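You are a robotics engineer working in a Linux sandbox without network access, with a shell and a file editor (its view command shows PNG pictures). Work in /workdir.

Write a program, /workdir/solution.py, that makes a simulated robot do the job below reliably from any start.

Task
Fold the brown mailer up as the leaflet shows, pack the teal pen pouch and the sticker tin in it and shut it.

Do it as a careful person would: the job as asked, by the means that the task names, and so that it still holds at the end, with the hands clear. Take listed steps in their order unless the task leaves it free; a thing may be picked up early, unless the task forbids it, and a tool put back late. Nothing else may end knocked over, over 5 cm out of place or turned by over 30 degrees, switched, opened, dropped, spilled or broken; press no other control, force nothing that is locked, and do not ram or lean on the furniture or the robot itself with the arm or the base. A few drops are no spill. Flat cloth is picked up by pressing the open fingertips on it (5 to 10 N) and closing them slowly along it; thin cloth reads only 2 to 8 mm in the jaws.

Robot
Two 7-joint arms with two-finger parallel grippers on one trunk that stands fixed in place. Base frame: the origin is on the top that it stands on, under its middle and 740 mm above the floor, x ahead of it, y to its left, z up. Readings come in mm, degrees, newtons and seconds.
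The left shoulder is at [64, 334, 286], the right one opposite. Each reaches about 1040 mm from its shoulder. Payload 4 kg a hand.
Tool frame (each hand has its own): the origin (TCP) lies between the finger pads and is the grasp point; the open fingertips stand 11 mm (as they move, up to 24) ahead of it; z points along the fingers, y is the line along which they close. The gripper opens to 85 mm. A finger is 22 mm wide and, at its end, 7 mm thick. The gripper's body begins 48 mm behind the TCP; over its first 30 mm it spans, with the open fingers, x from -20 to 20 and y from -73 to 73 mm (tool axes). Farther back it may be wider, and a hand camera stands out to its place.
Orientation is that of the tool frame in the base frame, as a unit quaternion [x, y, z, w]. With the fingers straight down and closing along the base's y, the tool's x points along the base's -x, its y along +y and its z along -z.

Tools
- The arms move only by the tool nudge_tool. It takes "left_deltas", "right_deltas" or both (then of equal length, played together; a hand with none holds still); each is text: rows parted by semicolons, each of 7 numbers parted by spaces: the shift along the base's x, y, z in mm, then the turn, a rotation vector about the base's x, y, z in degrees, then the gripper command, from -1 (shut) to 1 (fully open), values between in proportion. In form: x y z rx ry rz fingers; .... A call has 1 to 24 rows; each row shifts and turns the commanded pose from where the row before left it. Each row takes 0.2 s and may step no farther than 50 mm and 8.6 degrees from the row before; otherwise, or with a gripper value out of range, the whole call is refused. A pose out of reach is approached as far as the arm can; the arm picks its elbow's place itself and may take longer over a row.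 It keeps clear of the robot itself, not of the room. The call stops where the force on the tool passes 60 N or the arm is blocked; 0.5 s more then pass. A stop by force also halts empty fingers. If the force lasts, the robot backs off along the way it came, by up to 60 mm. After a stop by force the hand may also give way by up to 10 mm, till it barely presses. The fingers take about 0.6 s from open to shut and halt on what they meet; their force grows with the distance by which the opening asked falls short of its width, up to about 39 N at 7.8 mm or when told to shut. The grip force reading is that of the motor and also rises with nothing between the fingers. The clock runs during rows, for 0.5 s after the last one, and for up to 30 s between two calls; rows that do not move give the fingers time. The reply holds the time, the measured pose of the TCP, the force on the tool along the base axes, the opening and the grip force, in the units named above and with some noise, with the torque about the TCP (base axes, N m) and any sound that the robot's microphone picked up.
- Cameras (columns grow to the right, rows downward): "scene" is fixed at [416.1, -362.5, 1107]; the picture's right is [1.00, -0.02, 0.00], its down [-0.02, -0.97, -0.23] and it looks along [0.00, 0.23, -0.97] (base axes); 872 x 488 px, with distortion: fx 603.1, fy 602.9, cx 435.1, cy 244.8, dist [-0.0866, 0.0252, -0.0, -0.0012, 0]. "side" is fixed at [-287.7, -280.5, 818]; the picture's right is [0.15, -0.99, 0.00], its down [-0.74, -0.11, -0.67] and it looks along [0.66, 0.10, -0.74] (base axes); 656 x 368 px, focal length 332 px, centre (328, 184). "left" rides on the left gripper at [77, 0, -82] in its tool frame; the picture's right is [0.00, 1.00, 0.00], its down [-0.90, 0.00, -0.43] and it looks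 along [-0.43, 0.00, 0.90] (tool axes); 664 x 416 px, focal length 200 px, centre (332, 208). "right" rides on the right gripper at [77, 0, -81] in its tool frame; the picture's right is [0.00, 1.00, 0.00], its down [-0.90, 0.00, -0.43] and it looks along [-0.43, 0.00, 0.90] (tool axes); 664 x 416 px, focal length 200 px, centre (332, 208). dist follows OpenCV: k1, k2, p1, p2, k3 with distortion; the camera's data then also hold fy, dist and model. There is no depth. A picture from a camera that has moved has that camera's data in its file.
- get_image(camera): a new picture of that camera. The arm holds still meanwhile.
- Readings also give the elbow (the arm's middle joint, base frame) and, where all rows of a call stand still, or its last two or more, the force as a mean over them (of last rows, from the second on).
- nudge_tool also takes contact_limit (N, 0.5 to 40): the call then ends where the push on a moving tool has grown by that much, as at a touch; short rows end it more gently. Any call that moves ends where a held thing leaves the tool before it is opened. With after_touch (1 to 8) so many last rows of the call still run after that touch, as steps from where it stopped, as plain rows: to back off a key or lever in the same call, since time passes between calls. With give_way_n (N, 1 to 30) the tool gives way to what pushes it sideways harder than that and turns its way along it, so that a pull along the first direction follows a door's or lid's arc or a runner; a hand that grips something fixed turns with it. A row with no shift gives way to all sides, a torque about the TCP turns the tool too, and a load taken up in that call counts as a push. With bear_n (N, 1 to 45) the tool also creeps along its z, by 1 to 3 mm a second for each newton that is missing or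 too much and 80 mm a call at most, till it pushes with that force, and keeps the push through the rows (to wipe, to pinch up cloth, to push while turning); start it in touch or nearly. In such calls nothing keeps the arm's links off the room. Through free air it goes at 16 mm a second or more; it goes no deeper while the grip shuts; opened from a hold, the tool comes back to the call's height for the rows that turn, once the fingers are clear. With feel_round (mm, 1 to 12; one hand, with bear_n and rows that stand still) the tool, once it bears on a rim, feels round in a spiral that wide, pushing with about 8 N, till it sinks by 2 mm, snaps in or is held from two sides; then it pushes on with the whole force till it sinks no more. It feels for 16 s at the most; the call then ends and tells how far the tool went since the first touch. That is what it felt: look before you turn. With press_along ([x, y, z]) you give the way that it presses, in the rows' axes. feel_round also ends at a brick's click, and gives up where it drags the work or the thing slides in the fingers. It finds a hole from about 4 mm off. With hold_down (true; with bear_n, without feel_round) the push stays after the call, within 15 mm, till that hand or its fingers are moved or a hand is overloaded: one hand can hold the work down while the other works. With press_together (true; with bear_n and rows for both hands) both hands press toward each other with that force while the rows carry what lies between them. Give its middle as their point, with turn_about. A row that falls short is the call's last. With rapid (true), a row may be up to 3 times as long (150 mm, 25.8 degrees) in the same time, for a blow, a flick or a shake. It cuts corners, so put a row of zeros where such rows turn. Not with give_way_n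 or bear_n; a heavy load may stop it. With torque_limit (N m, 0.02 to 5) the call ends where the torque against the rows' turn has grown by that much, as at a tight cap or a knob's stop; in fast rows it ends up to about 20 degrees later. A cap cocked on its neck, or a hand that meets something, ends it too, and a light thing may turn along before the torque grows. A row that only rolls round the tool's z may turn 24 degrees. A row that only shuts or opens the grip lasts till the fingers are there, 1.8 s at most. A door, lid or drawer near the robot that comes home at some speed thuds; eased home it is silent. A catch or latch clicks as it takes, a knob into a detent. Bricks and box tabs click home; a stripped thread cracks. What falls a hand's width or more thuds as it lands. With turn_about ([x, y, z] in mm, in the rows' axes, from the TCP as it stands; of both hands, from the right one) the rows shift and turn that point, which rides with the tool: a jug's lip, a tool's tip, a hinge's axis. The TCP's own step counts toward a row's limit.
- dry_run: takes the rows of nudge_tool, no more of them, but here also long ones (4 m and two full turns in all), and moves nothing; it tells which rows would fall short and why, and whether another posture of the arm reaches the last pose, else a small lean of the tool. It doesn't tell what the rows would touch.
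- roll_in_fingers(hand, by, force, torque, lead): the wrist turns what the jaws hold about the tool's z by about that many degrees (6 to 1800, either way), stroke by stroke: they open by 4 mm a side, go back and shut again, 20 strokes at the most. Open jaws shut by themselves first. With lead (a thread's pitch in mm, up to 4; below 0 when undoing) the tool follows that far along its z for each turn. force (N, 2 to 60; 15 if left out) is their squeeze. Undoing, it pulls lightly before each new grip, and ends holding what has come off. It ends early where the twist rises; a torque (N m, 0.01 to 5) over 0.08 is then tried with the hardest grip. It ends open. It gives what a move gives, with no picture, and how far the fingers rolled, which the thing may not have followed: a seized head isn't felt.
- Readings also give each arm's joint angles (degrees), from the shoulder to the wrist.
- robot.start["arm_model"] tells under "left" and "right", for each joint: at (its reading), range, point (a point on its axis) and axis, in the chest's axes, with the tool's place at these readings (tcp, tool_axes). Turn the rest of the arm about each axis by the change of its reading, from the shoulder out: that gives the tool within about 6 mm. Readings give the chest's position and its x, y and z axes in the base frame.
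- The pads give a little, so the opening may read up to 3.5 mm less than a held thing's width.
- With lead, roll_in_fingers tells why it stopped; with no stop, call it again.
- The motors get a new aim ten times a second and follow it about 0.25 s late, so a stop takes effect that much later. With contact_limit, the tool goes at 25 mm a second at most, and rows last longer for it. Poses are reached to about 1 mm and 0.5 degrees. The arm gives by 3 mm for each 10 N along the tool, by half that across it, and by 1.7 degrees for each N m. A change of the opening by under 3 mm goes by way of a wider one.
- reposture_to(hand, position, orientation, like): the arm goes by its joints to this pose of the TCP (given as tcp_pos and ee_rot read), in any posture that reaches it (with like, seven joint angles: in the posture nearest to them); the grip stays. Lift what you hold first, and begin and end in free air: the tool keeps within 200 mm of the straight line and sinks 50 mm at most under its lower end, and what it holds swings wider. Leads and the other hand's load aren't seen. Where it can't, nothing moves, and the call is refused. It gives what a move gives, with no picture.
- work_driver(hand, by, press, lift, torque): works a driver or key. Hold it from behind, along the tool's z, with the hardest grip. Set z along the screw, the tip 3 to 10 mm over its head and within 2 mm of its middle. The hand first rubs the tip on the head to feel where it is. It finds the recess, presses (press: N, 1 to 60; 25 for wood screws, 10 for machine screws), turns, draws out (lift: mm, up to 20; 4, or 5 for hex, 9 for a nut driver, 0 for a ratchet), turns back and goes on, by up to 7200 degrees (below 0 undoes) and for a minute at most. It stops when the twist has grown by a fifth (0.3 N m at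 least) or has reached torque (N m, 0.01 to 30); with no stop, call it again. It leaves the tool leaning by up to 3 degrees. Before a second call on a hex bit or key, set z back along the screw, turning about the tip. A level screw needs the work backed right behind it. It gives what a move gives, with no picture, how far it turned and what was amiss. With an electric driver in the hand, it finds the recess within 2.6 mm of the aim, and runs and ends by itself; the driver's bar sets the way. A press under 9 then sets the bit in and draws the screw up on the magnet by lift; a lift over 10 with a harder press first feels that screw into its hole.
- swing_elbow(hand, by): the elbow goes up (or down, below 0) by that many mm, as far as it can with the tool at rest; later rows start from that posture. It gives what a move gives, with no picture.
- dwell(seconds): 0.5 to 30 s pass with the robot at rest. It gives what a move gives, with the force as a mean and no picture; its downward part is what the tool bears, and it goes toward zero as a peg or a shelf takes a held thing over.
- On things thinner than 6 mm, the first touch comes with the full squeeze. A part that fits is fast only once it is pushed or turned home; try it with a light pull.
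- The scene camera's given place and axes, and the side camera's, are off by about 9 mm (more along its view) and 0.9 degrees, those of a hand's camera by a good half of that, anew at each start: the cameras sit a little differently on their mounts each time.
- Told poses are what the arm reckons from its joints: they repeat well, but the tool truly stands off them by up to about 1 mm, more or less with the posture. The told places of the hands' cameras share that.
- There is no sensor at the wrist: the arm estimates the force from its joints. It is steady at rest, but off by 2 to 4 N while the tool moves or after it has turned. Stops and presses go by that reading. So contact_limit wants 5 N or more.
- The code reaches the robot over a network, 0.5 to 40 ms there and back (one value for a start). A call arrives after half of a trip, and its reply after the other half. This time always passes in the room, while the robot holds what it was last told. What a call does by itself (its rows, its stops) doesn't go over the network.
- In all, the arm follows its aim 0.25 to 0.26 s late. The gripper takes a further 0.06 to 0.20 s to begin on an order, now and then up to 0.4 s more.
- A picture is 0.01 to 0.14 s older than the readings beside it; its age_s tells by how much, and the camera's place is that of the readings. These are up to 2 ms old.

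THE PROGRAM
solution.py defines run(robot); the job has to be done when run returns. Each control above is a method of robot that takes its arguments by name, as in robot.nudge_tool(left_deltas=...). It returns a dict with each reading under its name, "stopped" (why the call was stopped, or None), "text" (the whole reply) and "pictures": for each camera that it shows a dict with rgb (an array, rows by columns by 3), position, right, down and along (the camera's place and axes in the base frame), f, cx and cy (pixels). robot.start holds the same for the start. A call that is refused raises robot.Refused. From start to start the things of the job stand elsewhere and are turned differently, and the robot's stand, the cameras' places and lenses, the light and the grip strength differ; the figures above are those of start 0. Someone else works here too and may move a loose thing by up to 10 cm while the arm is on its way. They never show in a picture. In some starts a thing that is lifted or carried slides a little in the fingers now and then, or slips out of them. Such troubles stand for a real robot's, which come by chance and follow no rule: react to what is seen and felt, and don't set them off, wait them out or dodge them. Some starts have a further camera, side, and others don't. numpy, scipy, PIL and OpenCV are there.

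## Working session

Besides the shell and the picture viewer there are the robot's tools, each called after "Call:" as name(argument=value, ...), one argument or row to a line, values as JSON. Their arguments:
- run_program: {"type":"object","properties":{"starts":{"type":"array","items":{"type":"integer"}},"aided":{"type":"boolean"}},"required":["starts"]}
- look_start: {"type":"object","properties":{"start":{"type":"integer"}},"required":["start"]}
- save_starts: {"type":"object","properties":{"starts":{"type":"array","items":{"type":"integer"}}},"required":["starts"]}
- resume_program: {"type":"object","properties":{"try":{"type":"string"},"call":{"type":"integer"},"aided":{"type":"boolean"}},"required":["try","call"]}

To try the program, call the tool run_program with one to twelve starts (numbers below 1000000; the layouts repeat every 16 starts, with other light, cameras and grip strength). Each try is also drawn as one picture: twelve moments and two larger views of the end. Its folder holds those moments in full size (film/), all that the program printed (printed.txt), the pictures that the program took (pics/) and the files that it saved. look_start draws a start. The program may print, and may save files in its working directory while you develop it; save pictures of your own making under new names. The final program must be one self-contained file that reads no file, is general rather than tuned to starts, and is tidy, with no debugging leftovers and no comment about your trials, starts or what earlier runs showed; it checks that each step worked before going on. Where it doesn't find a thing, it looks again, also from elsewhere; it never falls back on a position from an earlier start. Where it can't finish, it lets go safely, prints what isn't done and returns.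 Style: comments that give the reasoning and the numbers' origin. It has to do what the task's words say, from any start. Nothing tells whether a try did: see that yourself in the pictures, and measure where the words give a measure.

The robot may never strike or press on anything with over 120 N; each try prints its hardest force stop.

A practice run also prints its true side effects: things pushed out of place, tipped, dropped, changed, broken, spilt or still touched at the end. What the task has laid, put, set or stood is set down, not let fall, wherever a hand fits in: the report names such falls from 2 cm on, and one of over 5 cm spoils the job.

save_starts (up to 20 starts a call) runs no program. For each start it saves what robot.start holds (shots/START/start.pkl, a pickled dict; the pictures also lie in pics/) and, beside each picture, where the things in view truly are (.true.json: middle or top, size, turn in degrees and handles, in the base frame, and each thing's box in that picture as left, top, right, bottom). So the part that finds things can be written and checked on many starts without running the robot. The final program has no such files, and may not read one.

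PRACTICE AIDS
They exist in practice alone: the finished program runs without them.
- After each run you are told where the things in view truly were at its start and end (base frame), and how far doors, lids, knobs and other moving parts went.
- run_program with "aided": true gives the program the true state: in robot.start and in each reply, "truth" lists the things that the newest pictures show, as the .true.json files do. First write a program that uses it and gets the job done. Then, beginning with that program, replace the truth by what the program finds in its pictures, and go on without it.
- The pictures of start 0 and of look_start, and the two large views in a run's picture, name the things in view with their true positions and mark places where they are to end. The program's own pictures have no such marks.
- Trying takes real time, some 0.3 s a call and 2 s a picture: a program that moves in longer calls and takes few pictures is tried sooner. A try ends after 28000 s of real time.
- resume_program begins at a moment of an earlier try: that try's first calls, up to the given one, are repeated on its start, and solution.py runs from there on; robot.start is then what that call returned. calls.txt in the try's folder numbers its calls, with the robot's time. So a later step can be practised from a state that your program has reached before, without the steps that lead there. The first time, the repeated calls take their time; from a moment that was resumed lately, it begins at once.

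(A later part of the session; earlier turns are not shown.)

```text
407 pen pouch: left hand out of reach, approached as far as the arm can: row 5 (row 5: joint 4 at its end (1 is at
423 pen pouch: left hand out of reach, approached as far as the arm can: row 5 (row 5: joint 4 at its end (1 is at
443 pen pouch: left hand out of reach, approached as far as the arm can: row 2 (row 2: joint 4 at its end (1 is at
459 pen pouch: left hand out of reach, approached as far as the arm can: row 5 (row 5: joint 4 at its end (1 is at
475 pen pouch: left hand out of reach, approached as far as the arm can: row 5 (row 5: joint 4 at its end (1 is at
491 pen pouch: left hand out of reach, approached as far as the arm can: row 5 (row 5: joint 4 at its end (1 is at
507 pen pouch: left hand out of reach, approached as far as the arm can: row 5 (row 5: joint 4 at its end (1 is at
523 pen pouch: left hand out of reach, approached as far as the arm can: row 5 (row 5: joint 4 at its end (1 is at
539 pen pouch: left hand out of reach, approached as far as the arm can: row 5 (row 5: joint 4 at its end (1 is at
555 pen pouch: left hand out of reach, approached as far as the arm can: row 5 (row 5: joint 4 at its end (1 is at
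575 pack the pen pouch: the box does not look as it should
582 pack the pen pouch: the box does not look as it should
589 pack the pen pouch: the box does not look as it should
FAIL pack the pen pouch 589 Trouble('could not pack the pen pouch')

start 604: the program ran to its end; ended at 711 s after 418 calls; force stops 0; side effects: none; picture: runs/068_start604/film.png
truly, at the start (base frame, mm): brown mailer middle [244.0, 123.0, 2.0], turned 116.0 degrees; teal pen pouch middle [200.0, -290.0, 11.0], turned -169.0 degrees; brown mailer inside top [240.0, 121.0, 3.0], turned 116.0 degrees; sticker tin middle [254.0, 371.0, 9.0], turned -120.0 degrees; brown mailer left inner wall middle [331.0, -56.0, 2.0], turned to 0.0 degrees (shut 90.0, open 0.0); brown mailer left wall top middle [316.0, -25.0, 2.0], turned to 0.0 degrees (shut 90.0, open 0.0); brown mailer left outer wall middle [301.0, 6.0, 2.0], turned to -0.0 degrees (shut 90.0, open 0.0); brown mailer left front ear middle [374.0, 53.0, 2.0], turned to -0.0 degrees (shut 90.0, open 0.0); brown mailer left back ear middle [218.0, -23.0, 2.0], turned to 0.0 degrees (shut 90.0, open 0.0); brown mailer front wall middle [323.0, 161.0, 2.0], turned to 0.0 degrees (shut 90.0, open 0.0); brown mailer left lid wing middle [135.0, -52.0, 2.0], turned to 0.0 degrees (shut 90.0, open 0.0); brown mailer back wall middle [165.0, 85.0, 2.0], turned to -0.0 degrees (shut 90.0, open 0.0); brown mailer right front ear middle [270.0, 269.0, 2.0], turned to -0.0 degrees (shut 90.0, open 0.0); brown mailer lid middle [87.0, 47.0, 2.0], turned to -0.0 degrees (shut 90.0, open 0.0); brown mailer right outer wall middle [187.0, 240.0, 2.0], turned to -0.0 degrees (shut 90.0, open 0.0)
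truly, at the end (base frame, mm): brown mailer middle [322.0, -142.0, 2.0], turned 102.0 degrees; teal pen pouch middle [326.0, -136.0, 14.0], turned 13.0 degrees; brown mailer inside top [318.0, -143.0, 3.0], turned 102.0 degrees; sticker tin middle [327.0, -139.0, 34.0], turned 11.0 degrees; brown mailer right wall top middle [303.0, -49.0, 65.0], turned to 88.8 degrees (shut 90.0, open 0.0); brown mailer left wall top middle [341.0, -235.0, 65.0], turned to 90.3 degrees (shut 90.0, open 0.0); brown mailer right lid wing middle [298.0, -58.0, 42.0], turned to 88.9 degrees (shut 90.0, open 0.0); brown mailer left lid wing middle [333.0, -229.0, 42.0], turned to 88.9 degrees (shut 90.0, open 0.0); brown mailer right outer wall middle [303.0, -45.0, 33.0], turned to 89.5 degrees (shut 90.0, open 0.0); brown mailer right inner wall middle [304.0, -52.0, 34.0], turned to 90.5 degrees (shut 90.0, open 0.0); brown mailer left outer wall middle [342.0, -239.0, 33.0], turned to 89.5 degrees (shut 90.0, open 0.0); brown mailer right front ear middle [337.0, -42.0, 34.0], turned to 89.4 degrees (shut 90.0, open 0.0); brown mailer left inner wall middle [340.0, -232.0, 34.0], turned to 89.1 degrees (shut 90.0, open 0.0); brown mailer left front ear middle [375.0, -228.0, 34.0], turned to 89.4 degrees (shut 90.0, open 0.0); brown mailer right back ear middle [269.0, -56.0, 34.0], turned to 89.4 degrees (shut 90.0, open 0.0); brown mailer left back ear middle [307.0, -242.0, 34.0], turned to 89.4 degrees (shut 90.0, open 0.0)
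truly, parts that move: brown mailer left inner wall turns from 90 (shut) to 0 (open) degrees: 0 at the start, 0 to 110.3 on the way, 89.1 at the end; brown mailer left wall top turns from 90 (shut) to 0 (open) degrees: 0 at the start, 0 to 94 on the way, 90.3 at the end; brown mailer left outer wall turns from 90 (shut) to 0 (open) degrees: -0 at the start, -0 to 90.1 on the way, 89.5 at the end; brown mailer left front ear turns from 90 (shut) to 0 (open) degrees: -0 at the start, -48.3 to 150.3 on the way, 89.4 at the end; brown mailer left back ear turns from 90 (shut) to 0 (open) degrees: 0 at the start, 0 to 170.4 on the way, 89.4 at the end; brown mailer front wall turns from 90 (shut) to 0 (open) degrees: 0 at the start, 0 to 151.9 on the way, 84.2 at the end; brown mailer left lid wing turns from 90 (shut) to 0 (open) degrees: 0 at the start, 0 to 97 on the way, 88.9 at the end; brown mailer back wall turns from 90 (shut) to 0 (open) degrees: -0 at the start, -0 to 87.2 on the way, 84.2 at the end
DONE 709.5

start 607: the program ran to its end; ended at 735 s after 435 calls; force stops 0; side effects: none; picture: runs/068_start607/film.png
truly, at the start (base frame, mm): brown mailer middle [253.0, 16.0, 2.0], turned 121.0 degrees; teal pen pouch middle [186.0, -298.0, 11.0], turned 10.0 degrees; brown mailer inside top [250.0, 13.0, 3.0], turned 121.0 degrees; sticker tin middle [270.0, 236.0, 9.0], turned 99.0 degrees; brown mailer left inner wall middle [356.0, -155.0, 2.0], turned to 0.0 degrees (shut 90.0, open 0.0); brown mailer left wall top middle [338.0, -126.0, 2.0], turned to 0.0 degrees (shut 90.0, open 0.0); brown mailer left outer wall middle [320.0, -96.0, 2.0], turned to -0.0 degrees (shut 90.0, open 0.0); brown mailer left front ear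 middle [389.0, -42.0, 2.0], turned to -0.0 degrees (shut 90.0, open 0.0); brown mailer front wall middle [328.0, 61.0, 2.0], turned to 0.0 degrees (shut 90.0, open 0.0); brown mailer right front ear middle [265.0, 163.0, 2.0], turned to -0.0 degrees (shut 90.0, open 0.0); brown mailer left back ear middle [241.0, -132.0, 2.0], turned to 0.0 degrees (shut 90.0, open 0.0); brown mailer left lid wing middle [160.0, -169.0, 2.0], turned to 0.0 degrees (shut 90.0, open 0.0); brown mailer right outer wall middle [186.0, 127.0, 2.0], turned to -0.0 degrees (shut 90.0, open 0.0); brown mailer right wall top middle [168.0, 157.0, 2.0], turned to 0.0 degrees (shut 90.0, open 0.0); brown mailer right inner wall middle [150.0, 186.0, 2.0], turned to 0.0 degrees (shut 90.0, open 0.0); brown mailer back wall middle [178.0, -30.0, 2.0], turned to -0.0 degrees (shut 90.0, open 0.0)
truly, at the end (base frame, mm): brown mailer middle [309.0, -145.0, 2.0], turned 104.0 degrees; teal pen pouch middle [320.0, -144.0, 14.0], turned 13.0 degrees; brown mailer inside top [305.0, -146.0, 3.0], turned 104.0 degrees; sticker tin middle [317.0, -141.0, 34.0], turned -107.0 degrees; brown mailer left wall top middle [332.0, -238.0, 64.0], turned to 91.8 degrees (shut 90.0, open 0.0); brown mailer right wall top middle [286.0, -53.0, 65.0], turned to 90.7 degrees (shut 90.0, open 0.0); brown mailer left lid wing middle [328.0, -230.0, 41.0], turned to 89.0 degrees (shut 90.0, open 0.0); brown mailer right lid wing middle [287.0, -61.0, 41.0], turned to 89.0 degrees (shut 90.0, open 0.0); brown mailer left outer wall middle [333.0, -241.0, 33.0], turned to 89.6 degrees (shut 90.0, open 0.0); brown mailer right outer wall middle [285.0, -50.0, 33.0], turned to 89.6 degrees (shut 90.0, open 0.0);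 brown mailer left inner wall middle [331.0, -234.0, 33.0], turned to 87.5 degrees (shut 90.0, open 0.0); brown mailer left front ear middle [362.0, -230.0, 32.0], turned to 89.5 degrees (shut 90.0, open 0.0); brown mailer right inner wall middle [287.0, -56.0, 33.0], turned to 88.7 degrees (shut 90.0, open 0.0); brown mailer right front ear middle [317.0, -45.0, 32.0], turned to 89.5 degrees (shut 90.0, open 0.0); brown mailer left back ear middle [301.0, -245.0, 32.0], turned to 89.5 degrees (shut 90.0, open 0.0); brown mailer right back ear middle [256.0, -60.0, 32.0], turned to 89.5 degrees (shut 90.0, open 0.0)
truly, parts that move: brown mailer left inner wall turns from 90 (shut) to 0 (open) degrees: 0 at the start, 0 to 110.4 on the way, 87.5 at the end; brown mailer left wall top turns from 90 (shut) to 0 (open) degrees: 0 at the start, 0 to 93.7 on the way, 91.8 at the end; brown mailer left outer wall turns from 90 (shut) to 0 (open) degrees: -0 at the start, -0.5 to 90 on the way, 89.6 at the end; brown mailer left front ear turns from 90 (shut) to 0 (open) degrees: -0 at the start, -37.5 to 149.5 on the way, 89.5 at the end; brown mailer front wall turns from 90 (shut) to 0 (open) degrees: 0 at the start, 0 to 149.2 on the way, 89.7 at the end; brown mailer right front ear turns from 90 (shut) to 0 (open) degrees: -0 at the start, -37.5 to 150 on the way, 89.5 at the end; brown mailer left back ear turns from 90 (shut) to 0 (open) degrees: 0 at the start, 0 to 170.7 on the way, 89.5 at the end; brown mailer left lid wing turns from 90 (shut) to 0 (open) degrees: 0 at the start, 0 to 94.9 on the way, 89 at the end
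DONE 733.7

start 610: the program ran to its end; ended at 715 s after 427 calls; force stops 0; side effects: none; picture: runs/068_start610/film.png
truly, at the start (base frame, mm): brown mailer middle [248.0, 216.0, 2.0], turned 168.0 degrees; teal pen pouch middle [652.0, 155.0, 11.0], turned -116.0 degrees; brown mailer inside top [247.0, 213.0, 3.0], turned 168.0 degrees; sticker tin middle [17.0, 133.0, 9.0], turned 137.0 degrees; brown mailer left back ear middle [347.0, 106.0, 2.0], turned to 0.0 degrees (shut 90.0, open 0.0); brown mailer left lid wing middle [318.0, 22.0, 2.0], turned to 0.0 degrees (shut 90.0, open 0.0); brown mailer left wall top middle [409.0, 181.0, 2.0], turned to 0.0 degrees (shut 90.0, open 0.0); brown mailer left outer wall middle [375.0, 188.0, 2.0], turned to -0.0 degrees (shut 90.0, open 0.0); mailer leaflet middle [304.0, -178.0, 133.0], turned -180.0 degrees; brown mailer left inner wall middle [442.0, 174.0, 2.0], turned to 0.0 degrees (shut 90.0, open 0.0); brown mailer back wall middle [229.0, 130.0, 2.0], turned to -0.0 degrees (shut 90.0, open 0.0); brown mailer lid middle [210.0, 46.0, 2.0], turned to -0.0 degrees (shut 90.0, open 0.0); brown mailer front wall middle [267.0, 302.0, 2.0], turned to 0.0 degrees (shut 90.0, open 0.0); brown mailer left front ear middle [384.0, 275.0, 2.0], turned to -0.0 degrees (shut 90.0, open 0.0); brown mailer tuck flap middle [193.0, -35.0, 2.0], turned to -0.0 degrees (shut 90.0, open 0.0); brown mailer right front ear middle [150.0, 327.0, 2.0], turned to -0.0 degrees (shut 90.0, open 0.0)
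truly, at the end (base frame, mm): brown mailer middle [335.0, 159.0, 2.0], turned 77.0 degrees; teal pen pouch middle [340.0, 156.0, 14.0], turned -11.0 degrees; brown mailer inside top [332.0, 160.0, 3.0], turned 77.0 degrees; sticker tin middle [345.0, 158.0, 34.0], turned -71.0 degrees; brown mailer right wall top middle [356.0, 252.0, 64.0], turned to 92.8 degrees (shut 90.0, open 0.0); brown mailer left wall top middle [315.0, 66.0, 65.0], turned to 90.3 degrees (shut 90.0, open 0.0); brown mailer right lid wing middle [349.0, 246.0, 42.0], turned to 88.9 degrees (shut 90.0, open 0.0); brown mailer left lid wing middle [311.0, 75.0, 42.0], turned to 88.9 degrees (shut 90.0, open 0.0); brown mailer right outer wall middle [357.0, 256.0, 33.0], turned to 89.5 degrees (shut 90.0, open 0.0); brown mailer left outer wall middle [314.0, 63.0, 33.0], turned to 89.5 degrees (shut 90.0, open 0.0); brown mailer right inner wall middle [355.0, 249.0, 33.0], turned to 86.5 degrees (shut 90.0, open 0.0); brown mailer left inner wall middle [316.0, 70.0, 34.0], turned to 89.0 degrees (shut 90.0, open 0.0); brown mailer left front ear middle [348.0, 59.0, 33.0], turned to 89.5 degrees (shut 90.0, open 0.0); brown mailer right front ear middle [389.0, 245.0, 33.0], turned to 89.5 degrees (shut 90.0, open 0.0); brown mailer right back ear middle [323.0, 260.0, 34.0], turned to 89.5 degrees (shut 90.0, open 0.0); brown mailer left back ear middle [282.0, 74.0, 34.0], turned to 89.5 degrees (shut 90.0, open 0.0)
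truly, parts that move: brown mailer left back ear turns from 90 (shut) to 0 (open) degrees: 0 at the start, 0 to 171.3 on the way, 89.5 at the end; brown mailer left lid wing turns from 90 (shut) to 0 (open) degrees: 0 at the start, 0 to 96.2 on the way, 88.9 at the end; brown mailer left wall top turns from 90 (shut) to 0 (open) degrees: 0 at the start, 0 to 95.6 on the way, 90.3 at the end; brown mailer left outer wall turns from 90 (shut) to 0 (open) degrees: -0 at the start, -0 to 90.4 on the way, 89.5 at the end; brown mailer left inner wall turns from 90 (shut) to 0 (open) degrees: 0 at the start, 0 to 109.5 on the way, 89 at the end; brown mailer back wall turns from 90 (shut) to 0 (open) degrees: -0 at the start, -0 to 86.9 on the way, 85.5 at the end; brown mailer lid turns from 90 (shut) to 0 (open) degrees: -0 at the start, -1.6 to 93.7 on the way, 93.7 at the end; brown mailer front wall turns from 90 (shut) to 0 (open) degrees: 0 at the start, 0 to 148.6 on the way, 86.3 at the end
18 sticker tin: it does not sit well in the fingers
DONE 713.5

start 611: the program ran to its end; ended at 700 s after 410 calls; force stops 0; side effects: none; picture: runs/068_start611/film.png
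truly, at the start (base frame, mm): brown mailer middle [206.0, -102.0, 2.0], turned 56.0 degrees; teal pen pouch middle [265.0, -399.0, 11.0], turned -36.0 degrees; brown mailer inside top [203.0, -100.0, 3.0], turned 56.0 degrees; sticker tin middle [62.0, 220.0, 9.0], turned -25.0 degrees; brown mailer right front ear middle [345.0, -51.0, 2.0], turned to -0.0 degrees (shut 90.0, open 0.0); brown mailer right inner wall middle [317.0, 63.0, 2.0], turned to 0.0 degrees (shut 90.0, open 0.0); brown mailer right wall top middle [298.0, 35.0, 2.0], turned to 0.0 degrees (shut 90.0, open 0.0); brown mailer right outer wall middle [279.0, 6.0, 2.0], turned to -0.0 degrees (shut 90.0, open 0.0); brown mailer left front ear middle [211.0, -250.0, 2.0], turned to -0.0 degrees (shut 90.0, open 0.0); brown mailer front wall middle [279.0, -151.0, 2.0], turned to 0.0 degrees (shut 90.0, open 0.0); brown mailer left outer wall middle [134.0, -210.0, 2.0], turned to -0.0 degrees (shut 90.0, open 0.0)
truly, at the end (base frame, mm): brown mailer middle [328.0, -140.0, 2.0], turned 102.0 degrees; teal pen pouch middle [335.0, -139.0, 14.0], turned 11.0 degrees; brown mailer inside top [324.0, -141.0, 3.0], turned 102.0 degrees; sticker tin middle [334.0, -137.0, 34.0], turned 40.0 degrees; brown mailer left wall top middle [348.0, -233.0, 64.0], turned to 91.4 degrees (shut 90.0, open 0.0); brown mailer right wall top middle [308.0, -47.0, 65.0], turned to 90.6 degrees (shut 90.0, open 0.0); brown mailer left lid wing middle [343.0, -227.0, 42.0], turned to 88.9 degrees (shut 90.0, open 0.0); brown mailer right lid wing middle [306.0, -56.0, 42.0], turned to 88.9 degrees (shut 90.0, open 0.0); brown mailer left outer wall middle [349.0, -237.0, 33.0], turned to 89.5 degrees (shut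 90.0, open 0.0); brown mailer right outer wall middle [307.0, -44.0, 33.0], turned to 89.5 degrees (shut 90.0, open 0.0); brown mailer left inner wall middle [347.0, -230.0, 33.0], turned to 88.0 degrees (shut 90.0, open 0.0); brown mailer right inner wall middle [308.0, -51.0, 33.0], turned to 88.8 degrees (shut 90.0, open 0.0); brown mailer left back ear middle [316.0, -240.0, 33.0], turned to 89.5 degrees (shut 90.0, open 0.0); brown mailer left front ear middle [379.0, -226.0, 32.0], turned to 89.5 degrees (shut 90.0, open 0.0); brown mailer right front ear middle [339.0, -41.0, 32.0], turned to 89.5 degrees (shut 90.0, open 0.0); brown mailer lid middle [323.0, -141.0, 65.0], turned to 91.9 degrees (shut 90.0, open 0.0)
truly, parts that move: brown mailer right front ear turns from 90 (shut) to 0 (open) degrees: -0 at the start, -47.8 to 150.2 on the way, 89.5 at the end; brown mailer right inner wall turns from 90 (shut) to 0 (open) degrees: 0 at the start, 0 to 110.4 on the way, 88.8 at the end; brown mailer right wall top turns from 90 (shut) to 0 (open) degrees: 0 at the start, 0 to 99.5 on the way, 90.6 at the end; brown mailer right outer wall turns from 90 (shut) to 0 (open) degrees: -0 at the start, -0 to 90.4 on the way, 89.5 at the end; brown mailer left front ear turns from 90 (shut) to 0 (open) degrees: -0 at the start, -47.8 to 149.6 on the way, 89.5 at the end; brown mailer front wall turns from 90 (shut) to 0 (open) degrees: 0 at the start, 0 to 151.8 on the way, 89.5 at the end; brown mailer left outer wall turns from 90 (shut) to 0 (open) degrees: -0 at the start, -0 to 90 on the way, 89.5 at the end; brown mailer left inner wall turns from 90 (shut) to 0 (open) degrees: 0 at the start, 0 to 109.2 on the way, 88 at the end
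DONE 689.4

start 612: the program ran to its end; ended at 712 s after 420 calls; force stops 0; side effects: none; picture: runs/068_start612/film.png
truly, at the start (base frame, mm): brown mailer middle [227.0, -31.0, 2.0], turned 73.0 degrees; teal pen pouch middle [267.0, -419.0, 11.0], turned 74.0 degrees; brown mailer inside top [223.0, -30.0, 3.0], turned 73.0 degrees; sticker tin middle [101.0, 224.0, 9.0], turned -22.0 degrees; brown mailer right front ear middle [345.0, 58.0, 2.0], turned to -0.0 degrees (shut 90.0, open 0.0); brown mailer right wall top middle [275.0, 127.0, 2.0], turned to 0.0 degrees (shut 90.0, open 0.0); brown mailer right inner wall middle [285.0, 159.0, 2.0], turned to 0.0 degrees (shut 90.0, open 0.0); brown mailer right outer wall middle [265.0, 93.0, 2.0], turned to -0.0 degrees (shut 90.0, open 0.0); brown mailer left front ear middle [275.0, -171.0, 2.0], turned to -0.0 degrees (shut 90.0, open 0.0); brown mailer front wall middle [311.0, -57.0, 2.0], turned to 0.0 degrees (shut 90.0, open 0.0); brown mailer left inner wall middle [170.0, -222.0, 2.0], turned to 0.0 degrees (shut 90.0, open 0.0); brown mailer left wall top middle [179.0, -189.0, 2.0], turned to 0.0 degrees (shut 90.0, open 0.0); brown mailer right back ear middle [179.0, 109.0, 2.0], turned to 0.0 degrees (shut 90.0, open 0.0); brown mailer left outer wall middle [190.0, -156.0, 2.0], turned to -0.0 degrees (shut 90.0, open 0.0)
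truly, at the end (base frame, mm): brown mailer middle [330.0, -139.0, 2.0], turned 104.0 degrees; teal pen pouch middle [339.0, -140.0, 14.0], turned -166.0 degrees; brown mailer inside top [326.0, -140.0, 3.0], turned 104.0 degrees; sticker tin middle [339.0, -138.0, 34.0], turned 42.0 degrees; brown mailer right wall top middle [307.0, -47.0, 65.0], turned to 90.3 degrees (shut 90.0, open 0.0); brown mailer left wall top middle [353.0, -232.0, 64.0], turned to 91.3 degrees (shut 90.0, open 0.0); brown mailer right lid wing middle [304.0, -55.0, 41.0], turned to 89.0 degrees (shut 90.0, open 0.0); brown mailer left lid wing middle [347.0, -225.0, 41.0], turned to 89.0 degrees (shut 90.0, open 0.0); brown mailer right outer wall middle [306.0, -43.0, 33.0], turned to 89.5 degrees (shut 90.0, open 0.0); brown mailer left outer wall middle [354.0, -235.0, 33.0], turned to 89.5 degrees (shut 90.0, open 0.0); brown mailer right inner wall middle [308.0, -50.0, 34.0], turned to 89.0 degrees (shut 90.0, open 0.0); brown mailer left inner wall middle [352.0, -228.0, 33.0], turned to 88.1 degrees (shut 90.0, open 0.0); brown mailer left back ear middle [321.0, -239.0, 33.0], turned to 89.5 degrees (shut 90.0, open 0.0); brown mailer right back ear middle [275.0, -55.0, 33.0], turned to 89.5 degrees (shut 90.0, open 0.0); brown mailer right front ear middle [339.0, -39.0, 33.0], turned to 89.5 degrees (shut 90.0, open 0.0); brown mailer left front ear middle [385.0, -223.0, 33.0], turned to 89.5 degrees (shut 90.0, open 0.0)
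truly, parts that move: brown mailer right front ear turns from 90 (shut) to 0 (open) degrees: -0 at the start, -27.9 to 150.5 on the way, 89.5 at the end; brown mailer right wall top turns from 90 (shut) to 0 (open) degrees: 0 at the start, 0 to 99.3 on the way, 90.3 at the end; brown mailer right inner wall turns from 90 (shut) to 0 (open) degrees: 0 at the start, 0 to 109.3 on the way, 89 at the end; brown mailer right outer wall turns from 90 (shut) to 0 (open) degrees: -0 at the start, -0 to 90.4 on the way, 89.5 at the end; brown mailer left front ear turns from 90 (shut) to 0 (open) degrees: -0 at the start, -27.9 to 149.2 on the way, 89.5 at the end; brown mailer front wall turns from 90 (shut) to 0 (open) degrees: 0 at the start, 0 to 147.1 on the way, 87.1 at the end; brown mailer left inner wall turns from 90 (shut) to 0 (open) degrees: 0 at the start, -0.2 to 109.2 on the way, 88.1 at the end; brown mailer left wall top turns from 90 (shut) to 0 (open) degrees: 0 at the start, 0 to 93.6 on the way, 91.3 at the end
DONE 701.7

start 613: the program ran to its end; ended at 674 s after 400 calls; force stops 0; side effects: none; picture: runs/068_start613/film.png
truly, at the start (base frame, mm): brown mailer middle [215.0, 11.0, 2.0], turned 65.0 degrees; teal pen pouch middle [196.0, -263.0, 11.0], turned 156.0 degrees; brown mailer inside top [211.0, 13.0, 3.0], turned 65.0 degrees; sticker tin middle [214.0, 285.0, 9.0], turned -171.0 degrees; brown mailer right inner wall middle [299.0, 192.0, 2.0], turned to 0.0 degrees (shut 90.0, open 0.0); brown mailer right wall top middle [284.0, 161.0, 2.0], turned to 0.0 degrees (shut 90.0, open 0.0); brown mailer right front ear middle [344.0, 83.0, 2.0], turned to -0.0 degrees (shut 90.0, open 0.0); brown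 mailer right outer wall middle [270.0, 129.0, 2.0], turned to -0.0 degrees (shut 90.0, open 0.0); brown mailer left front ear middle [242.0, -134.0, 2.0], turned to -0.0 degrees (shut 90.0, open 0.0); brown mailer front wall middle [294.0, -26.0, 2.0], turned to 0.0 degrees (shut 90.0, open 0.0); brown mailer right back ear middle [187.0, 157.0, 2.0], turned to 0.0 degrees (shut 90.0, open 0.0); brown mailer left outer wall middle [160.0, -107.0, 2.0], turned to -0.0 degrees (shut 90.0, open 0.0); brown mailer left wall top middle [145.0, -138.0, 2.0], turned to 0.0 degrees (shut 90.0, open 0.0); brown mailer left inner wall middle [130.0, -169.0, 2.0], turned to 0.0 degrees (shut 90.0, open 0.0)
truly, at the end (base frame, mm): brown mailer middle [329.0, -146.0, 2.0], turned 101.0 degrees; teal pen pouch middle [333.0, -150.0, 14.0], turned -169.0 degrees; brown mailer inside top [325.0, -147.0, 3.0], turned 101.0 degrees; brown mailer left wall top middle [347.0, -240.0, 64.0], turned to 91.7 degrees (shut 90.0, open 0.0); brown mailer right wall top middle [311.0, -53.0, 65.0], turned to 91.0 degrees (shut 90.0, open 0.0); brown mailer left lid wing middle [341.0, -233.0, 42.0], turned to 88.9 degrees (shut 90.0, open 0.0); brown mailer right lid wing middle [308.0, -61.0, 42.0], turned to 88.9 degrees (shut 90.0, open 0.0); brown mailer left outer wall middle [347.0, -243.0, 33.0], turned to 89.5 degrees (shut 90.0, open 0.0); brown mailer right outer wall middle [310.0, -50.0, 33.0], turned to 89.5 degrees (shut 90.0, open 0.0); brown mailer right inner wall middle [312.0, -57.0, 33.0], turned to 88.4 degrees (shut 90.0, open 0.0); brown mailer left inner wall middle [346.0, -236.0, 33.0], turned to 87.7 degrees (shut 90.0, open 0.0); brown mailer left back ear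 middle [314.0, -246.0, 33.0], turned to 89.5 degrees (shut 90.0, open 0.0); brown mailer right back ear middle [278.0, -59.0, 33.0], turned to 89.5 degrees (shut 90.0, open 0.0); brown mailer right front ear middle [343.0, -47.0, 32.0], turned to 89.5 degrees (shut 90.0, open 0.0); brown mailer left front ear middle [379.0, -234.0, 32.0], turned to 89.5 degrees (shut 90.0, open 0.0); brown mailer lid middle [324.0, -147.0, 66.0], turned to 91.9 degrees (shut 90.0, open 0.0)
truly, parts that move: brown mailer right inner wall turns from 90 (shut) to 0 (open) degrees: 0 at the start, 0 to 109.2 on the way, 88.4 at the end; brown mailer right wall top turns from 90 (shut) to 0 (open) degrees: 0 at the start, 0 to 99 on the way, 91 at the end; brown mailer right front ear turns from 90 (shut) to 0 (open) degrees: -0 at the start, -48.2 to 150.2 on the way, 89.5 at the end; brown mailer right outer wall turns from 90 (shut) to 0 (open) degrees: -0 at the start, -0 to 90.4 on the way, 89.5 at the end; brown mailer left front ear turns from 90 (shut) to 0 (open) degrees: -0 at the start, -48.2 to 149.5 on the way, 89.5 at the end; brown mailer front wall turns from 90 (shut) to 0 (open) degrees: 0 at the start, 0 to 151.9 on the way, 88.2 at the end; brown mailer right back ear turns from 90 (shut) to 0 (open) degrees: 0 at the start, -0.1 to 171.2 on the way, 89.5 at the end; brown mailer left outer wall turns from 90 (shut) to 0 (open) degrees: -0 at the start, -0 to 90 on the way, 89.5 at the end
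DONE 663.8

start 614: the program ran to its end; ended at 826 s after 489 calls; force stops 0; side effects: none; picture: runs/068_start614/film.png
truly, at the start (base frame, mm): brown mailer middle [241.0, 21.0, 2.0], turned 95.0 degrees; teal pen pouch middle [196.0, -338.0, 11.0], turned -106.0 degrees; brown mailer inside top [237.0, 21.0, 3.0], turned 95.0 degrees; sticker tin middle [80.0, 234.0, 9.0], turned -87.0 degrees; brown mailer right front ear middle [316.0, 149.0, 2.0], turned to -0.0 degrees (shut 90.0, open 0.0); brown mailer front wall middle [328.0, 29.0, 2.0], turned to -0.0 degrees (shut 90.0, open 0.0); brown mailer right outer wall middle [229.0, 151.0, 2.0], turned to -0.0 degrees (shut 90.0, open 0.0); brown mailer right wall top middle [225.0, 186.0, 2.0], turned to 0.0 degrees (shut 90.0, open 0.0); brown mailer right inner wall middle [222.0, 220.0, 2.0], turned to 0.0 degrees (shut 90.0, open 0.0); brown mailer left front ear middle [338.0, -90.0, 2.0], turned to -0.0 degrees (shut 90.0, open 0.0); brown mailer left inner wall middle [259.0, -177.0, 2.0], turned to 0.0 degrees (shut 90.0, open 0.0); brown mailer left wall top middle [256.0, -143.0, 2.0], turned to 0.0 degrees (shut 90.0, open 0.0); brown mailer left outer wall middle [253.0, -108.0, 2.0], turned to -0.0 degrees (shut 90.0, open 0.0); brown mailer right back ear middle [143.0, 133.0, 2.0], turned to 0.0 degrees (shut 90.0, open 0.0); brown mailer back wall middle [153.0, 13.0, 2.0], turned to -0.0 degrees (shut 90.0, open 0.0)
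truly, at the end (base frame, mm): brown mailer middle [290.0, 1.0, 2.0], turned 87.0 degrees; teal pen pouch middle [300.0, -3.0, 14.0], turned 178.0 degrees; brown mailer inside top [286.0, 2.0, 3.0], turned 87.0 degrees; sticker tin middle [297.0, -1.0, 34.0], turned -24.0 degrees; brown mailer right wall top middle [295.0, 96.0, 64.0], turned to 92.6 degrees (shut 90.0, open 0.0); brown mailer left wall top middle [285.0, -94.0, 64.0], turned to 91.7 degrees (shut 90.0, open 0.0); brown mailer right lid wing middle [293.0, 89.0, 41.0], turned to 89.0 degrees (shut 90.0, open 0.0); brown mailer left lid wing middle [283.0, -86.0, 41.0], turned to 89.0 degrees (shut 90.0, open 0.0); brown mailer right outer wall middle [296.0, 100.0, 33.0], turned to 89.6 degrees (shut 90.0, open 0.0); brown mailer left outer wall middle [284.0, -97.0, 33.0], turned to 89.6 degrees (shut 90.0, open 0.0); brown mailer right inner wall middle [295.0, 93.0, 33.0], turned to 86.8 degrees (shut 90.0, open 0.0); brown mailer right front ear middle [327.0, 94.0, 32.0], turned to 89.5 degrees (shut 90.0, open 0.0); brown mailer left inner wall middle [285.0, -90.0, 33.0], turned to 87.7 degrees (shut 90.0, open 0.0); brown mailer left front ear middle [316.0, -95.0, 32.0], turned to 89.5 degrees (shut 90.0, open 0.0); brown mailer right back ear middle [263.0, 98.0, 32.0], turned to 89.5 degrees (shut 90.0, open 0.0); brown mailer left back ear middle [253.0, -92.0, 32.0], turned to 89.5 degrees (shut 90.0, open 0.0)
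truly, parts that move: brown mailer right front ear turns from 90 (shut) to 0 (open) degrees: -0 at the start, -39 to 149.6 on the way, 89.5 at the end; brown mailer front wall turns from 90 (shut) to 0 (open) degrees: -0 at the start, -0 to 149.5 on the way, 90.2 at the end; brown mailer right outer wall turns from 90 (shut) to 0 (open) degrees: -0 at the start, -0 to 90.4 on the way, 89.6 at the end; brown mailer right wall top turns from 90 (shut) to 0 (open) degrees: 0 at the start, 0 to 99.4 on the way, 92.6 at the end; brown mailer right inner wall turns from 90 (shut) to 0 (open) degrees: 0 at the start, 0 to 109.9 on the way, 86.8 at the end; brown mailer left front ear turns from 90 (shut) to 0 (open) degrees: -0 at the start, -39 to 150.3 on the way, 89.5 at the end; brown mailer left inner wall turns from 90 (shut) to 0 (open) degrees: 0 at the start, 0 to 109.6 on the way, 87.7 at the end; brown mailer left wall top turns from 90 (shut) to 0 (open) degrees: 0 at the start, 0 to 94.6 on the way, 91.7 at the end
DONE 825.1
```

```bash
cd /workdir; for s in 600 610; do grep -B9 -A6 "sit well" runs/068_start$s/log.txt | grep -v reposture | cut -c1-190; echo; done; sed -n '/===== pack the pen/,$p' runs/068_start603/log.txt | grep -v reposture | head -105 | cut -c1-200
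```

```text
368 626s travel>go_to l*[139 -10 129] F[2 1 -1] w0 r[-167 -68 260] F[3 2 4] w40
369 629s travel>go_to l[139 -10 129] F[2 2 0] w0 r*[-140 -11 131] F[2 0 4] w0
LOOK 43 [286 132  91] moved 1 err [ 1.  -1.  -0.4] 
TRANSFER r tin 0.0 1 y0 lean0 [149 613  30] [283 131  90]
373 634s travel>go_to l*[484 128 86] F[4 1 -2] w75 r[-139 -12 131] F[1 0 3] w0
375 636s transfer>pick l*[486 130 35] F[1 2 -2] w75 r[-139 -12 131] F[1 0 3] w0
376 638s transfer>pick l*[486 130 11] F[2 2 -1] w75 r[-139 -12 131] F[1 0 4] w0
377 639s transfer>pick l*[486 130 2] F[1 1 0] w0 r[-139 -12 131] F[2 0 4] w0
378 640s transfer>pick l*[487 130 17] F[0 2 -2] w0 r[-139 -12 131] F[1 1 4] w0
TROUBLE sticker tin: it does not sit well in the fingers
379 641s transfer>let_go l*[487 130 17] F[0 2 -3] w24 r[-139 -12 131] F[2 1 4] w0
380 642s transfer>let_go l*[486 130 87] F[2 1 -1] w24 r[-139 -12 131] F[1 1 4] w0
SIGHT 45 sticker tin True expected [147. 616.   0.] seen [ 61. 602.   0.] true ([62.0, 603.0, 9.0], -158.0, 0)
LOOK 46 [286 132  91] moved 0 err [ 1.1 -0.7 -0.3] 
TRANSFER r tin 0.1 1 y-4 lean12 [ 61 602 110] [283 131  91]
385 647s travel>go_to l*[475 215 86] F[3 3 -2] w74 r[-139 -11 131] F[2 0 5] w0

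15 56s transfer>pick l[-119 -71 380] F[-4 -1 -6] w0 r*[206 130 38] F[2 -3 1] w74
16 57s transfer>pick l[-120 -71 380] F[-4 -2 -5] w0 r*[206 129 13] F[2 -3 3] w74
17 58s transfer>pick l[-120 -71 380] F[-4 -1 -6] w0 r*[210 130 6] F[3 -3 3] w0
18 59s transfer>pick l[-120 -71 380] F[-4 -1 -5] w0 r*[210 131 20] F[3 -3 -1] w0
TROUBLE sticker tin: it does not sit well in the fingers
19 60s transfer>let_go l[-120 -71 380] F[-3 -1 -5] w0 r*[210 131 20] F[2 -3 -1] w24
20 61s transfer>let_go l[-120 -71 380] F[-4 -1 -6] w0 r*[176 121 81] F[3 -3 1] w24
SIGHT 3 sticker tin True expected [ 16. 134.  -7.] seen [-42. 153.   0.] true ([-41.0, 153.0, 9.0], 134.0, 0)
22 67s travel>go_to l[-120 -71 380] F[-4 -2 -6] w0 r*[45 305 70] F[-1 -7 -2] w0
23 71s travel>go_to l*[46 -139 70] F[-2 -1 -4] w0 r[45 304 70] F[-2 -8 -2] w0
LOOK 4 [249 217 167] moved 1 err [ 1.1  0.2 -0.1] 

===== pack the pen pouch
PLAN +1[ 311 -142  100] +1 -1 -1 -1
271 451s travel>go_to l[96 -15 96] F[1 2 -7] w33 r*[-140 -10 130] F[-3 2 3] w0
272 453s travel>go_to l*[139 -10 130] F[2 3 -6] w0 r[-139 -10 130] F[-3 2 3] w0
LOOK 29 [ 312 -143  100] moved 0 err [ 0.2 -0.2  0. ] be-=90(90)
TRANSFER pouch 0.4 -1 y-4 lean12 [ 230 -514  132] [ 309 -142  190]
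276 457s travel>go_to l*[238 -157 260] F[3 2 -6] w40 r[-139 -10 130] F[-3 2 3] w0
277 461s travel>go_to l[238 -157 260] F[3 3 -7] w40 r*[-350 145 86] F[-3 2 4] w77
279 463s transfer>pick l[238 -157 260] F[3 2 -6] w40 r*[-345 148 36] F[-1 0 2] w77
280 464s transfer>pick l[238 -157 260] F[3 2 -5] w40 r*[-345 149 14] F[-4 5 10] w78
281 465s transfer>pick l[238 -157 260] F[2 2 -6] w40 r*[-347 151 8] F[-4 7 24] w0
282 466s transfer>pick l[238 -157 260] F[3 3 -5] w40 r*[-347 150 16] F[-2 3 4] w0
TROUBLE pen pouch: it does not sit well in the fingers
283 467s transfer>let_go l[238 -157 260] F[3 3 -5] w40 r*[-347 150 16] F[-2 2 4] w24
284 468s transfer>let_go l[238 -157 260] F[3 2 -4] w40 r*[-339 137 86] F[-1 3 2] w24
SIGHT 31 pen pouch True expected [ 226. -510.  131.] seen [ 206. -475.  114.] true ([207.0, -475.0, 26.0], 117.0, 90)
LOOK 32 [ 311 -142  100] moved 1 err [-0.   0.8 -0.2] 
TRANSFER pouch 0.3 -1 y-10 lean30 [ 206 -475  114] [ 290 -575  300]
289 472s travel>go_to l[238 -156 260] F[3 1 -5] w40 r*[-310 159 88] F[-4 3 3] w77
SIGHT 33 pen pouch True expected [ 206. -475.  114.] seen [ 214. -475.  117.] true ([207.0, -475.0, 26.0], 117.0, 90)
291 474s transfer>pick l[238 -156 260] F[1 2 -4] w40 r*[-311 152 38] F[-3 2 4] w77
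292 475s transfer>pick l[238 -156 260] F[1 2 -4] w40 r*[-311 151 13] F[-3 3 5] w77
293 477s transfer>pick l[238 -156 260] F[2 2 -4] w40 r*[-312 156 5] F[-3 2 7] w22
294 478s pick>topple l[238 -156 260] F[2 2 -4] w40 r*[-310 150 16] F[-4 2 4] w85
295 481s pick>topple l[238 -156 260] F[3 2 -6] w40 r*[-255 166 40] F[-2 3 3] w85
TROUBLE pen pouch: it stood on its edge
296 482s transfer>let_go l[238 -156 260] F[2 2 -5] w40 r*[-255 166 40] F[-2 3 2] w85
297 483s transfer>let_go l[238 -156 260] F[3 2 -5] w40 r*[-244 133 101] F[-3 3 4] w85
LOOK 35 [ 311 -142  100] moved 0 err [-0.2  0.3 -0.2] 
TRANSFER pouch 0.4 -1 y-10 lean30 [ 198 -444  118] [ 325 -540    0]
302 487s travel>go_to l[238 -156 260] F[1 2 -6] w40 r*[-277 161 89] F[-4 3 3] w77
304 488s transfer>pick l[238 -156 260] F[1 2 -6] w40 r*[-279 162 39] F[-3 4 2] w77
305 490s transfer>pick l[238 -156 260] F[2 2 -6] w40 r*[-279 162 14] F[-2 3 2] w77
306 491s transfer>pick l[238 -156 260] F[3 2 -6] w40 r*[-280 165 8] F[-3 3 2] w52
307 492s transfer>pick l[238 -156 260] F[3 2 -6] w40 r*[-280 165 23] F[-2 3 1] w52
308 498s travel>go_to l[238 -156 260] F[1 3 -6] w40 r*[-389 59 27] F[-2 1 3] w52
309 499s travel>go_to l[238 -156 260] F[1 3 -4] w40 r*[-394 54 28] F[-2 1 1] w52
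310 500s put>touch_down l[238 -156 260] F[1 3 -5] w40 r*[-394 55 9] F[-1 0 2] w52 | stopped: stopped in row 1 (right hand): the force on the tool changed by as much as was asked; the commanded pose no
311 502s transfer>put l[238 -156 260] F[1 3 -5] w40 r*[-394 55 9] F[-0 0 2] w57
312 504s transfer>put l[238 -156 260] F[1 4 -6] w40 r*[-395 55 104] F[1 -0 1] w57
LOOK 38 [ 311 -142  100] moved 0 err [ 0.   0.6 -0.3] 
TRANSFER pouch 0.0 -1 y0 lean0 [ 326 -538    0] [ 309 -142  189]
317 507s travel>go_to l[238 -156 260] F[2 2 -4] w40 r*[-393 54 87] F[0 -0 0] w76
319 509s transfer>pick l[238 -156 260] F[2 2 -4] w40 r*[-391 54 36] F[2 1 2] w76
320 510s transfer>pick l[238 -156 260] F[2 3 -5] w40 r*[-391 54 11] F[1 -1 3] w76
321 512s transfer>pick l[238 -156 260] F[3 3 -5] w40 r*[-391 54 5] F[1 -0 3] w52
322 513s transfer>pick l[238 -156 260] F[1 3 -5] w40 r*[-391 54 19] F[-0 -1 0] w52
323 520s travel>go_to l[238 -156 260] F[2 3 -6] w40 r*[-183 43 220] F[0 0 2] w52
324 521s travel>go_to l[239 -156 260] F[-0 1 -6] w40 r*[-146 31 216] F[-0 2 1] w0 | stopped: stopped in row 4 (right hand): the held thing left the tool; the commanded pose is now the measured one | h
325 524s travel>go_to l*[238 -156 260] F[1 4 -6] w40 r*[0 -23 89] F[2 -0 2] w0
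TROUBLE pen pouch: it slipped out of the fingers
326 524s transfer>let_go l[238 -156 260] F[1 4 -6] w40 r*[-0 -23 90] F[2 -0 2] w24
327 526s transfer>let_go l[238 -156 260] F[1 4 -6] w40 r*[-1 -22 160] F[1 0 1] w24
SIGHT 40 pen pouch False expected [ 326. -536.    0.] seen [ 326. -536.    0.] true ([285.0, -306.0, 11.0], -57.0, 0)
329 530s travel>go_to l[238 -156 260] F[2 4 -6] w40 r*[-128 -47 380] F[1 0 2] w0
330 533s travel>go_to l*[384 -137 381] F[1 3 -5] w0 r[-128 -47 380] F[1 0 2] w0
334 536s travel>go_to l[384 -137 381] F[2 2 -6] w0 r*[32 -116 380] F[0 1 1] w0
335 539s travel>go_to l*[210 -147 379] F[2 3 -5] w0 r[32 -116 380] F[1 1 1] w0
FIND pen pouch 0.52 [ 288. -303.  124.] sticker tin 0.74 [146. 171.  -7.]
SIGHT 42 pen pouch None expected [ 326. -536.    0.] seen [ 288. -303.  124.] true ([285.0, -306.0, 11.0], -57.0, 0)
LOOK 43 [ 313 -141  100] moved 1 err [ 1.5  0.9 -0.2] 
TRANSFER pouch 3.4 1 y-40 lean15 [ 288 -303  304] [150 -15   0]
346 553s travel>go_to l[209 -146 379] F[1 3 -5] w0 r*[-499 434 264] F[1 1 2] w0
347 555s travel>go_to l[209 -146 379] F[1 4 -5] w0 r*[-524 460 260] F[1 1 1] w40
352 567s travel>go_to l*[-169 83 107] F[1 2 -4] w0 r[-522 459 260] F[1 1 2] w40
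353 568s travel>go_to l*[-170 86 88] F[2 0 -2] w77 r[-522 459 260] F[1 1 1] w40
355 570s transfer>pick l*[-173 92 38] F[0 0 -1] w77 r[-522 459 260] F[1 1 1] w40
356 571s transfer>pick l*[-172 92 12] F[0 0 -1] w77 r[-522 459 260] F[0 1 1] w40
357 573s transfer>pick l*[-172 90 6] F[1 2 1] w52 r[-522 459 260] F[1 1 1] w40
358 574s transfer>pick l*[-172 90 22] F[0 1 -2] w52 r[-522 459 260] F[1 1 1] w40
360 579s travel>go_to l*[-171 90 149] F[1 3 -2] w52 r[-522 459 260] F[1 1 1] w40 | left hand out of reach, approached as fa: row 4 (row 4: joint 4 at its end (1 is at the shoulder); short by 6.0 mm an
361 580s travel>go_to l*[-170 90 156] F[0 1 -2] w52 r*[-522 459 261] F[1 1 1] w40 | left hand out of reach, approached as fa: row 2 (row 2: joint 4 at its end (1 is at the shoulder); short by 31.0 mm 
TROUBLE pen pouch: left hand out of reach, approached as far as the arm can: row 2 (row 2: joint 4 at its end (1 is at the shoulder); short by 31.0 mm and 0.0 degrees)
362 584s travel>go_to l*[-169 84 26] F[-0 2 -2] w52 r[-523 459 261] F[1 1 1] w40
363 586s put>touch_down l*[-169 84 6] F[1 -2 1] w52 r[-522 459 261] F[1 1 1] w40
364 587s transfer>put l*[-169 84 6] F[0 -1 -1] w57 r[-522 459 261] F[1 1 1] w40
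365 589s transfer>put l*[-169 84 102] F[0 -2 -0] w57 r[-522 459 261] F[1 1 1] w40
LOOK 46 [ 309 -139   98] moved 9 err [0.6 0.7 0.1] 
TRANSFER pouch 2.5 1 y40 lean-15 [ 289 -303  124] [185  55 300]
370 592s travel>go_to l[-175 74 102] F[-0 -2 1] w57 r*[-542 435 259] F[1 1 1] w40
371 597s travel>go_to l*[-173 74 169] F[0 -0 -0] w57 r[-542 435 260] F[1 1 1] w40 | left hand out of reach, approached as fa: row 3 (row 3: joint 4 at its end (1 is at the shoulder); short by 22.0 mm 
TROUBLE pen pouch: left hand out of reach, approached as far as the arm can: row 3 (row 3: joint 4 at its end (1 is at the shoulder); short by 22.0 mm and 0.0 degrees)
372 598s transfer>let_go l*[-174 75 175] F[0 0 -1] w81 r[-542 435 260] F[1 1 1] w40
373 599s transfer>let_go l*[-173 77 180] F[3 -1 1] w81 r[-542 435 260] F[1 1 1] w40 | left hand out of reach, approached as fa: row 1 (row 1: joint 4 at its end (1 is at the shoulder); short by 30.0 m
TROUBLE pack the pen pouch: left hand out of reach, approached as far as the arm can: row 1 (row 1: joint 4 at its end (1 is at the shoulder); short by 30.0 mm and 0.0 degrees)
374 600s release>let_go l*[-173 78 182] F[2 -2 1] w85 r*[-542 435 264] F[1 2 1] w64
375 601s release>let_go l*[-173 79 188] F[3 0 1] w85 r*[-542 435 300] F[0 -1 0] w64 | left hand out of reach, approached as fa: row 1 (row 1: joint 4 at its end (1 is at the shoulder); short by 30.0 m
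376 608s travel>go_to l[-173 79 188] F[1 0 -1] w85 r*[-178 -24 371] F[0 1 0] w0
377 610s travel>go_to l[-173 79 188] F[1 -1 -1] w85 r*[-130 -55 380] F[1 1 4] w0
384 626s travel>go_to l*[321 -149 316] F[3 1 -3] w0 r[-130 -54 380] F[1 1 2] w0
385 628s travel>go_to l*[385 -126 381] F[2 1 -5] w0 r[-130 -54 380] F[1 1 2] w0
LOOK 47 [ 308 -140   98] moved 1 err [ 0.1  0.1 -0.1] 
FIND pen pouch 0.55 [ 293. -300.  125.] sticker tin 0.74 [146. 171.  -7.]
===== pack the pen pouch
PLAN +1[ 308 -139   97] +1 -1 +1 -1
392 633s travel>go_to l[386 -125 381] F[2 3 -5] w0 r*[-140 -10 131] F[0 1 4] w0
393 638s travel>go_to l*[141 -10 130] F[3 1 -4] w0 r[-140 -10 131] F[1 2 4] w0
LOOK 49 [ 308 -140   98] moved 1 err [-0.1 -0.1  0.1] 
TRANSFER pouch 2.3 1 y40 lean-15 [ 293 -300  125] [185  55 300]
397 644s travel>go_to l[141 -10 130] F[2 1 -4] w0 r*[-572 328 260] F[1 2 2] w40
401 654s travel>go_to l*[-173 68 87] F[2 1 -3] w77 r[-572 328 260] F[-0 1 1] w40
403 656s transfer>pick l*[-175 71 37] F[1 1 -4] w77 r[-572 328 260] F[0 1 1] w40
404 657s transfer>pick l*[-174 70 12] F[2 1 -3] w77 r[-572 328 260] F[-0 1 1] w40
405 658s transfer>pick l*[-173 69 6] F[1 1 -4] w52 r[-572 328 260] F[-0 1 1] w40
406 659s transfer>pick l*[-173 69 20] F[1 1 -4] w52 r[-572 328 260] F[-0 1 1] w40
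```

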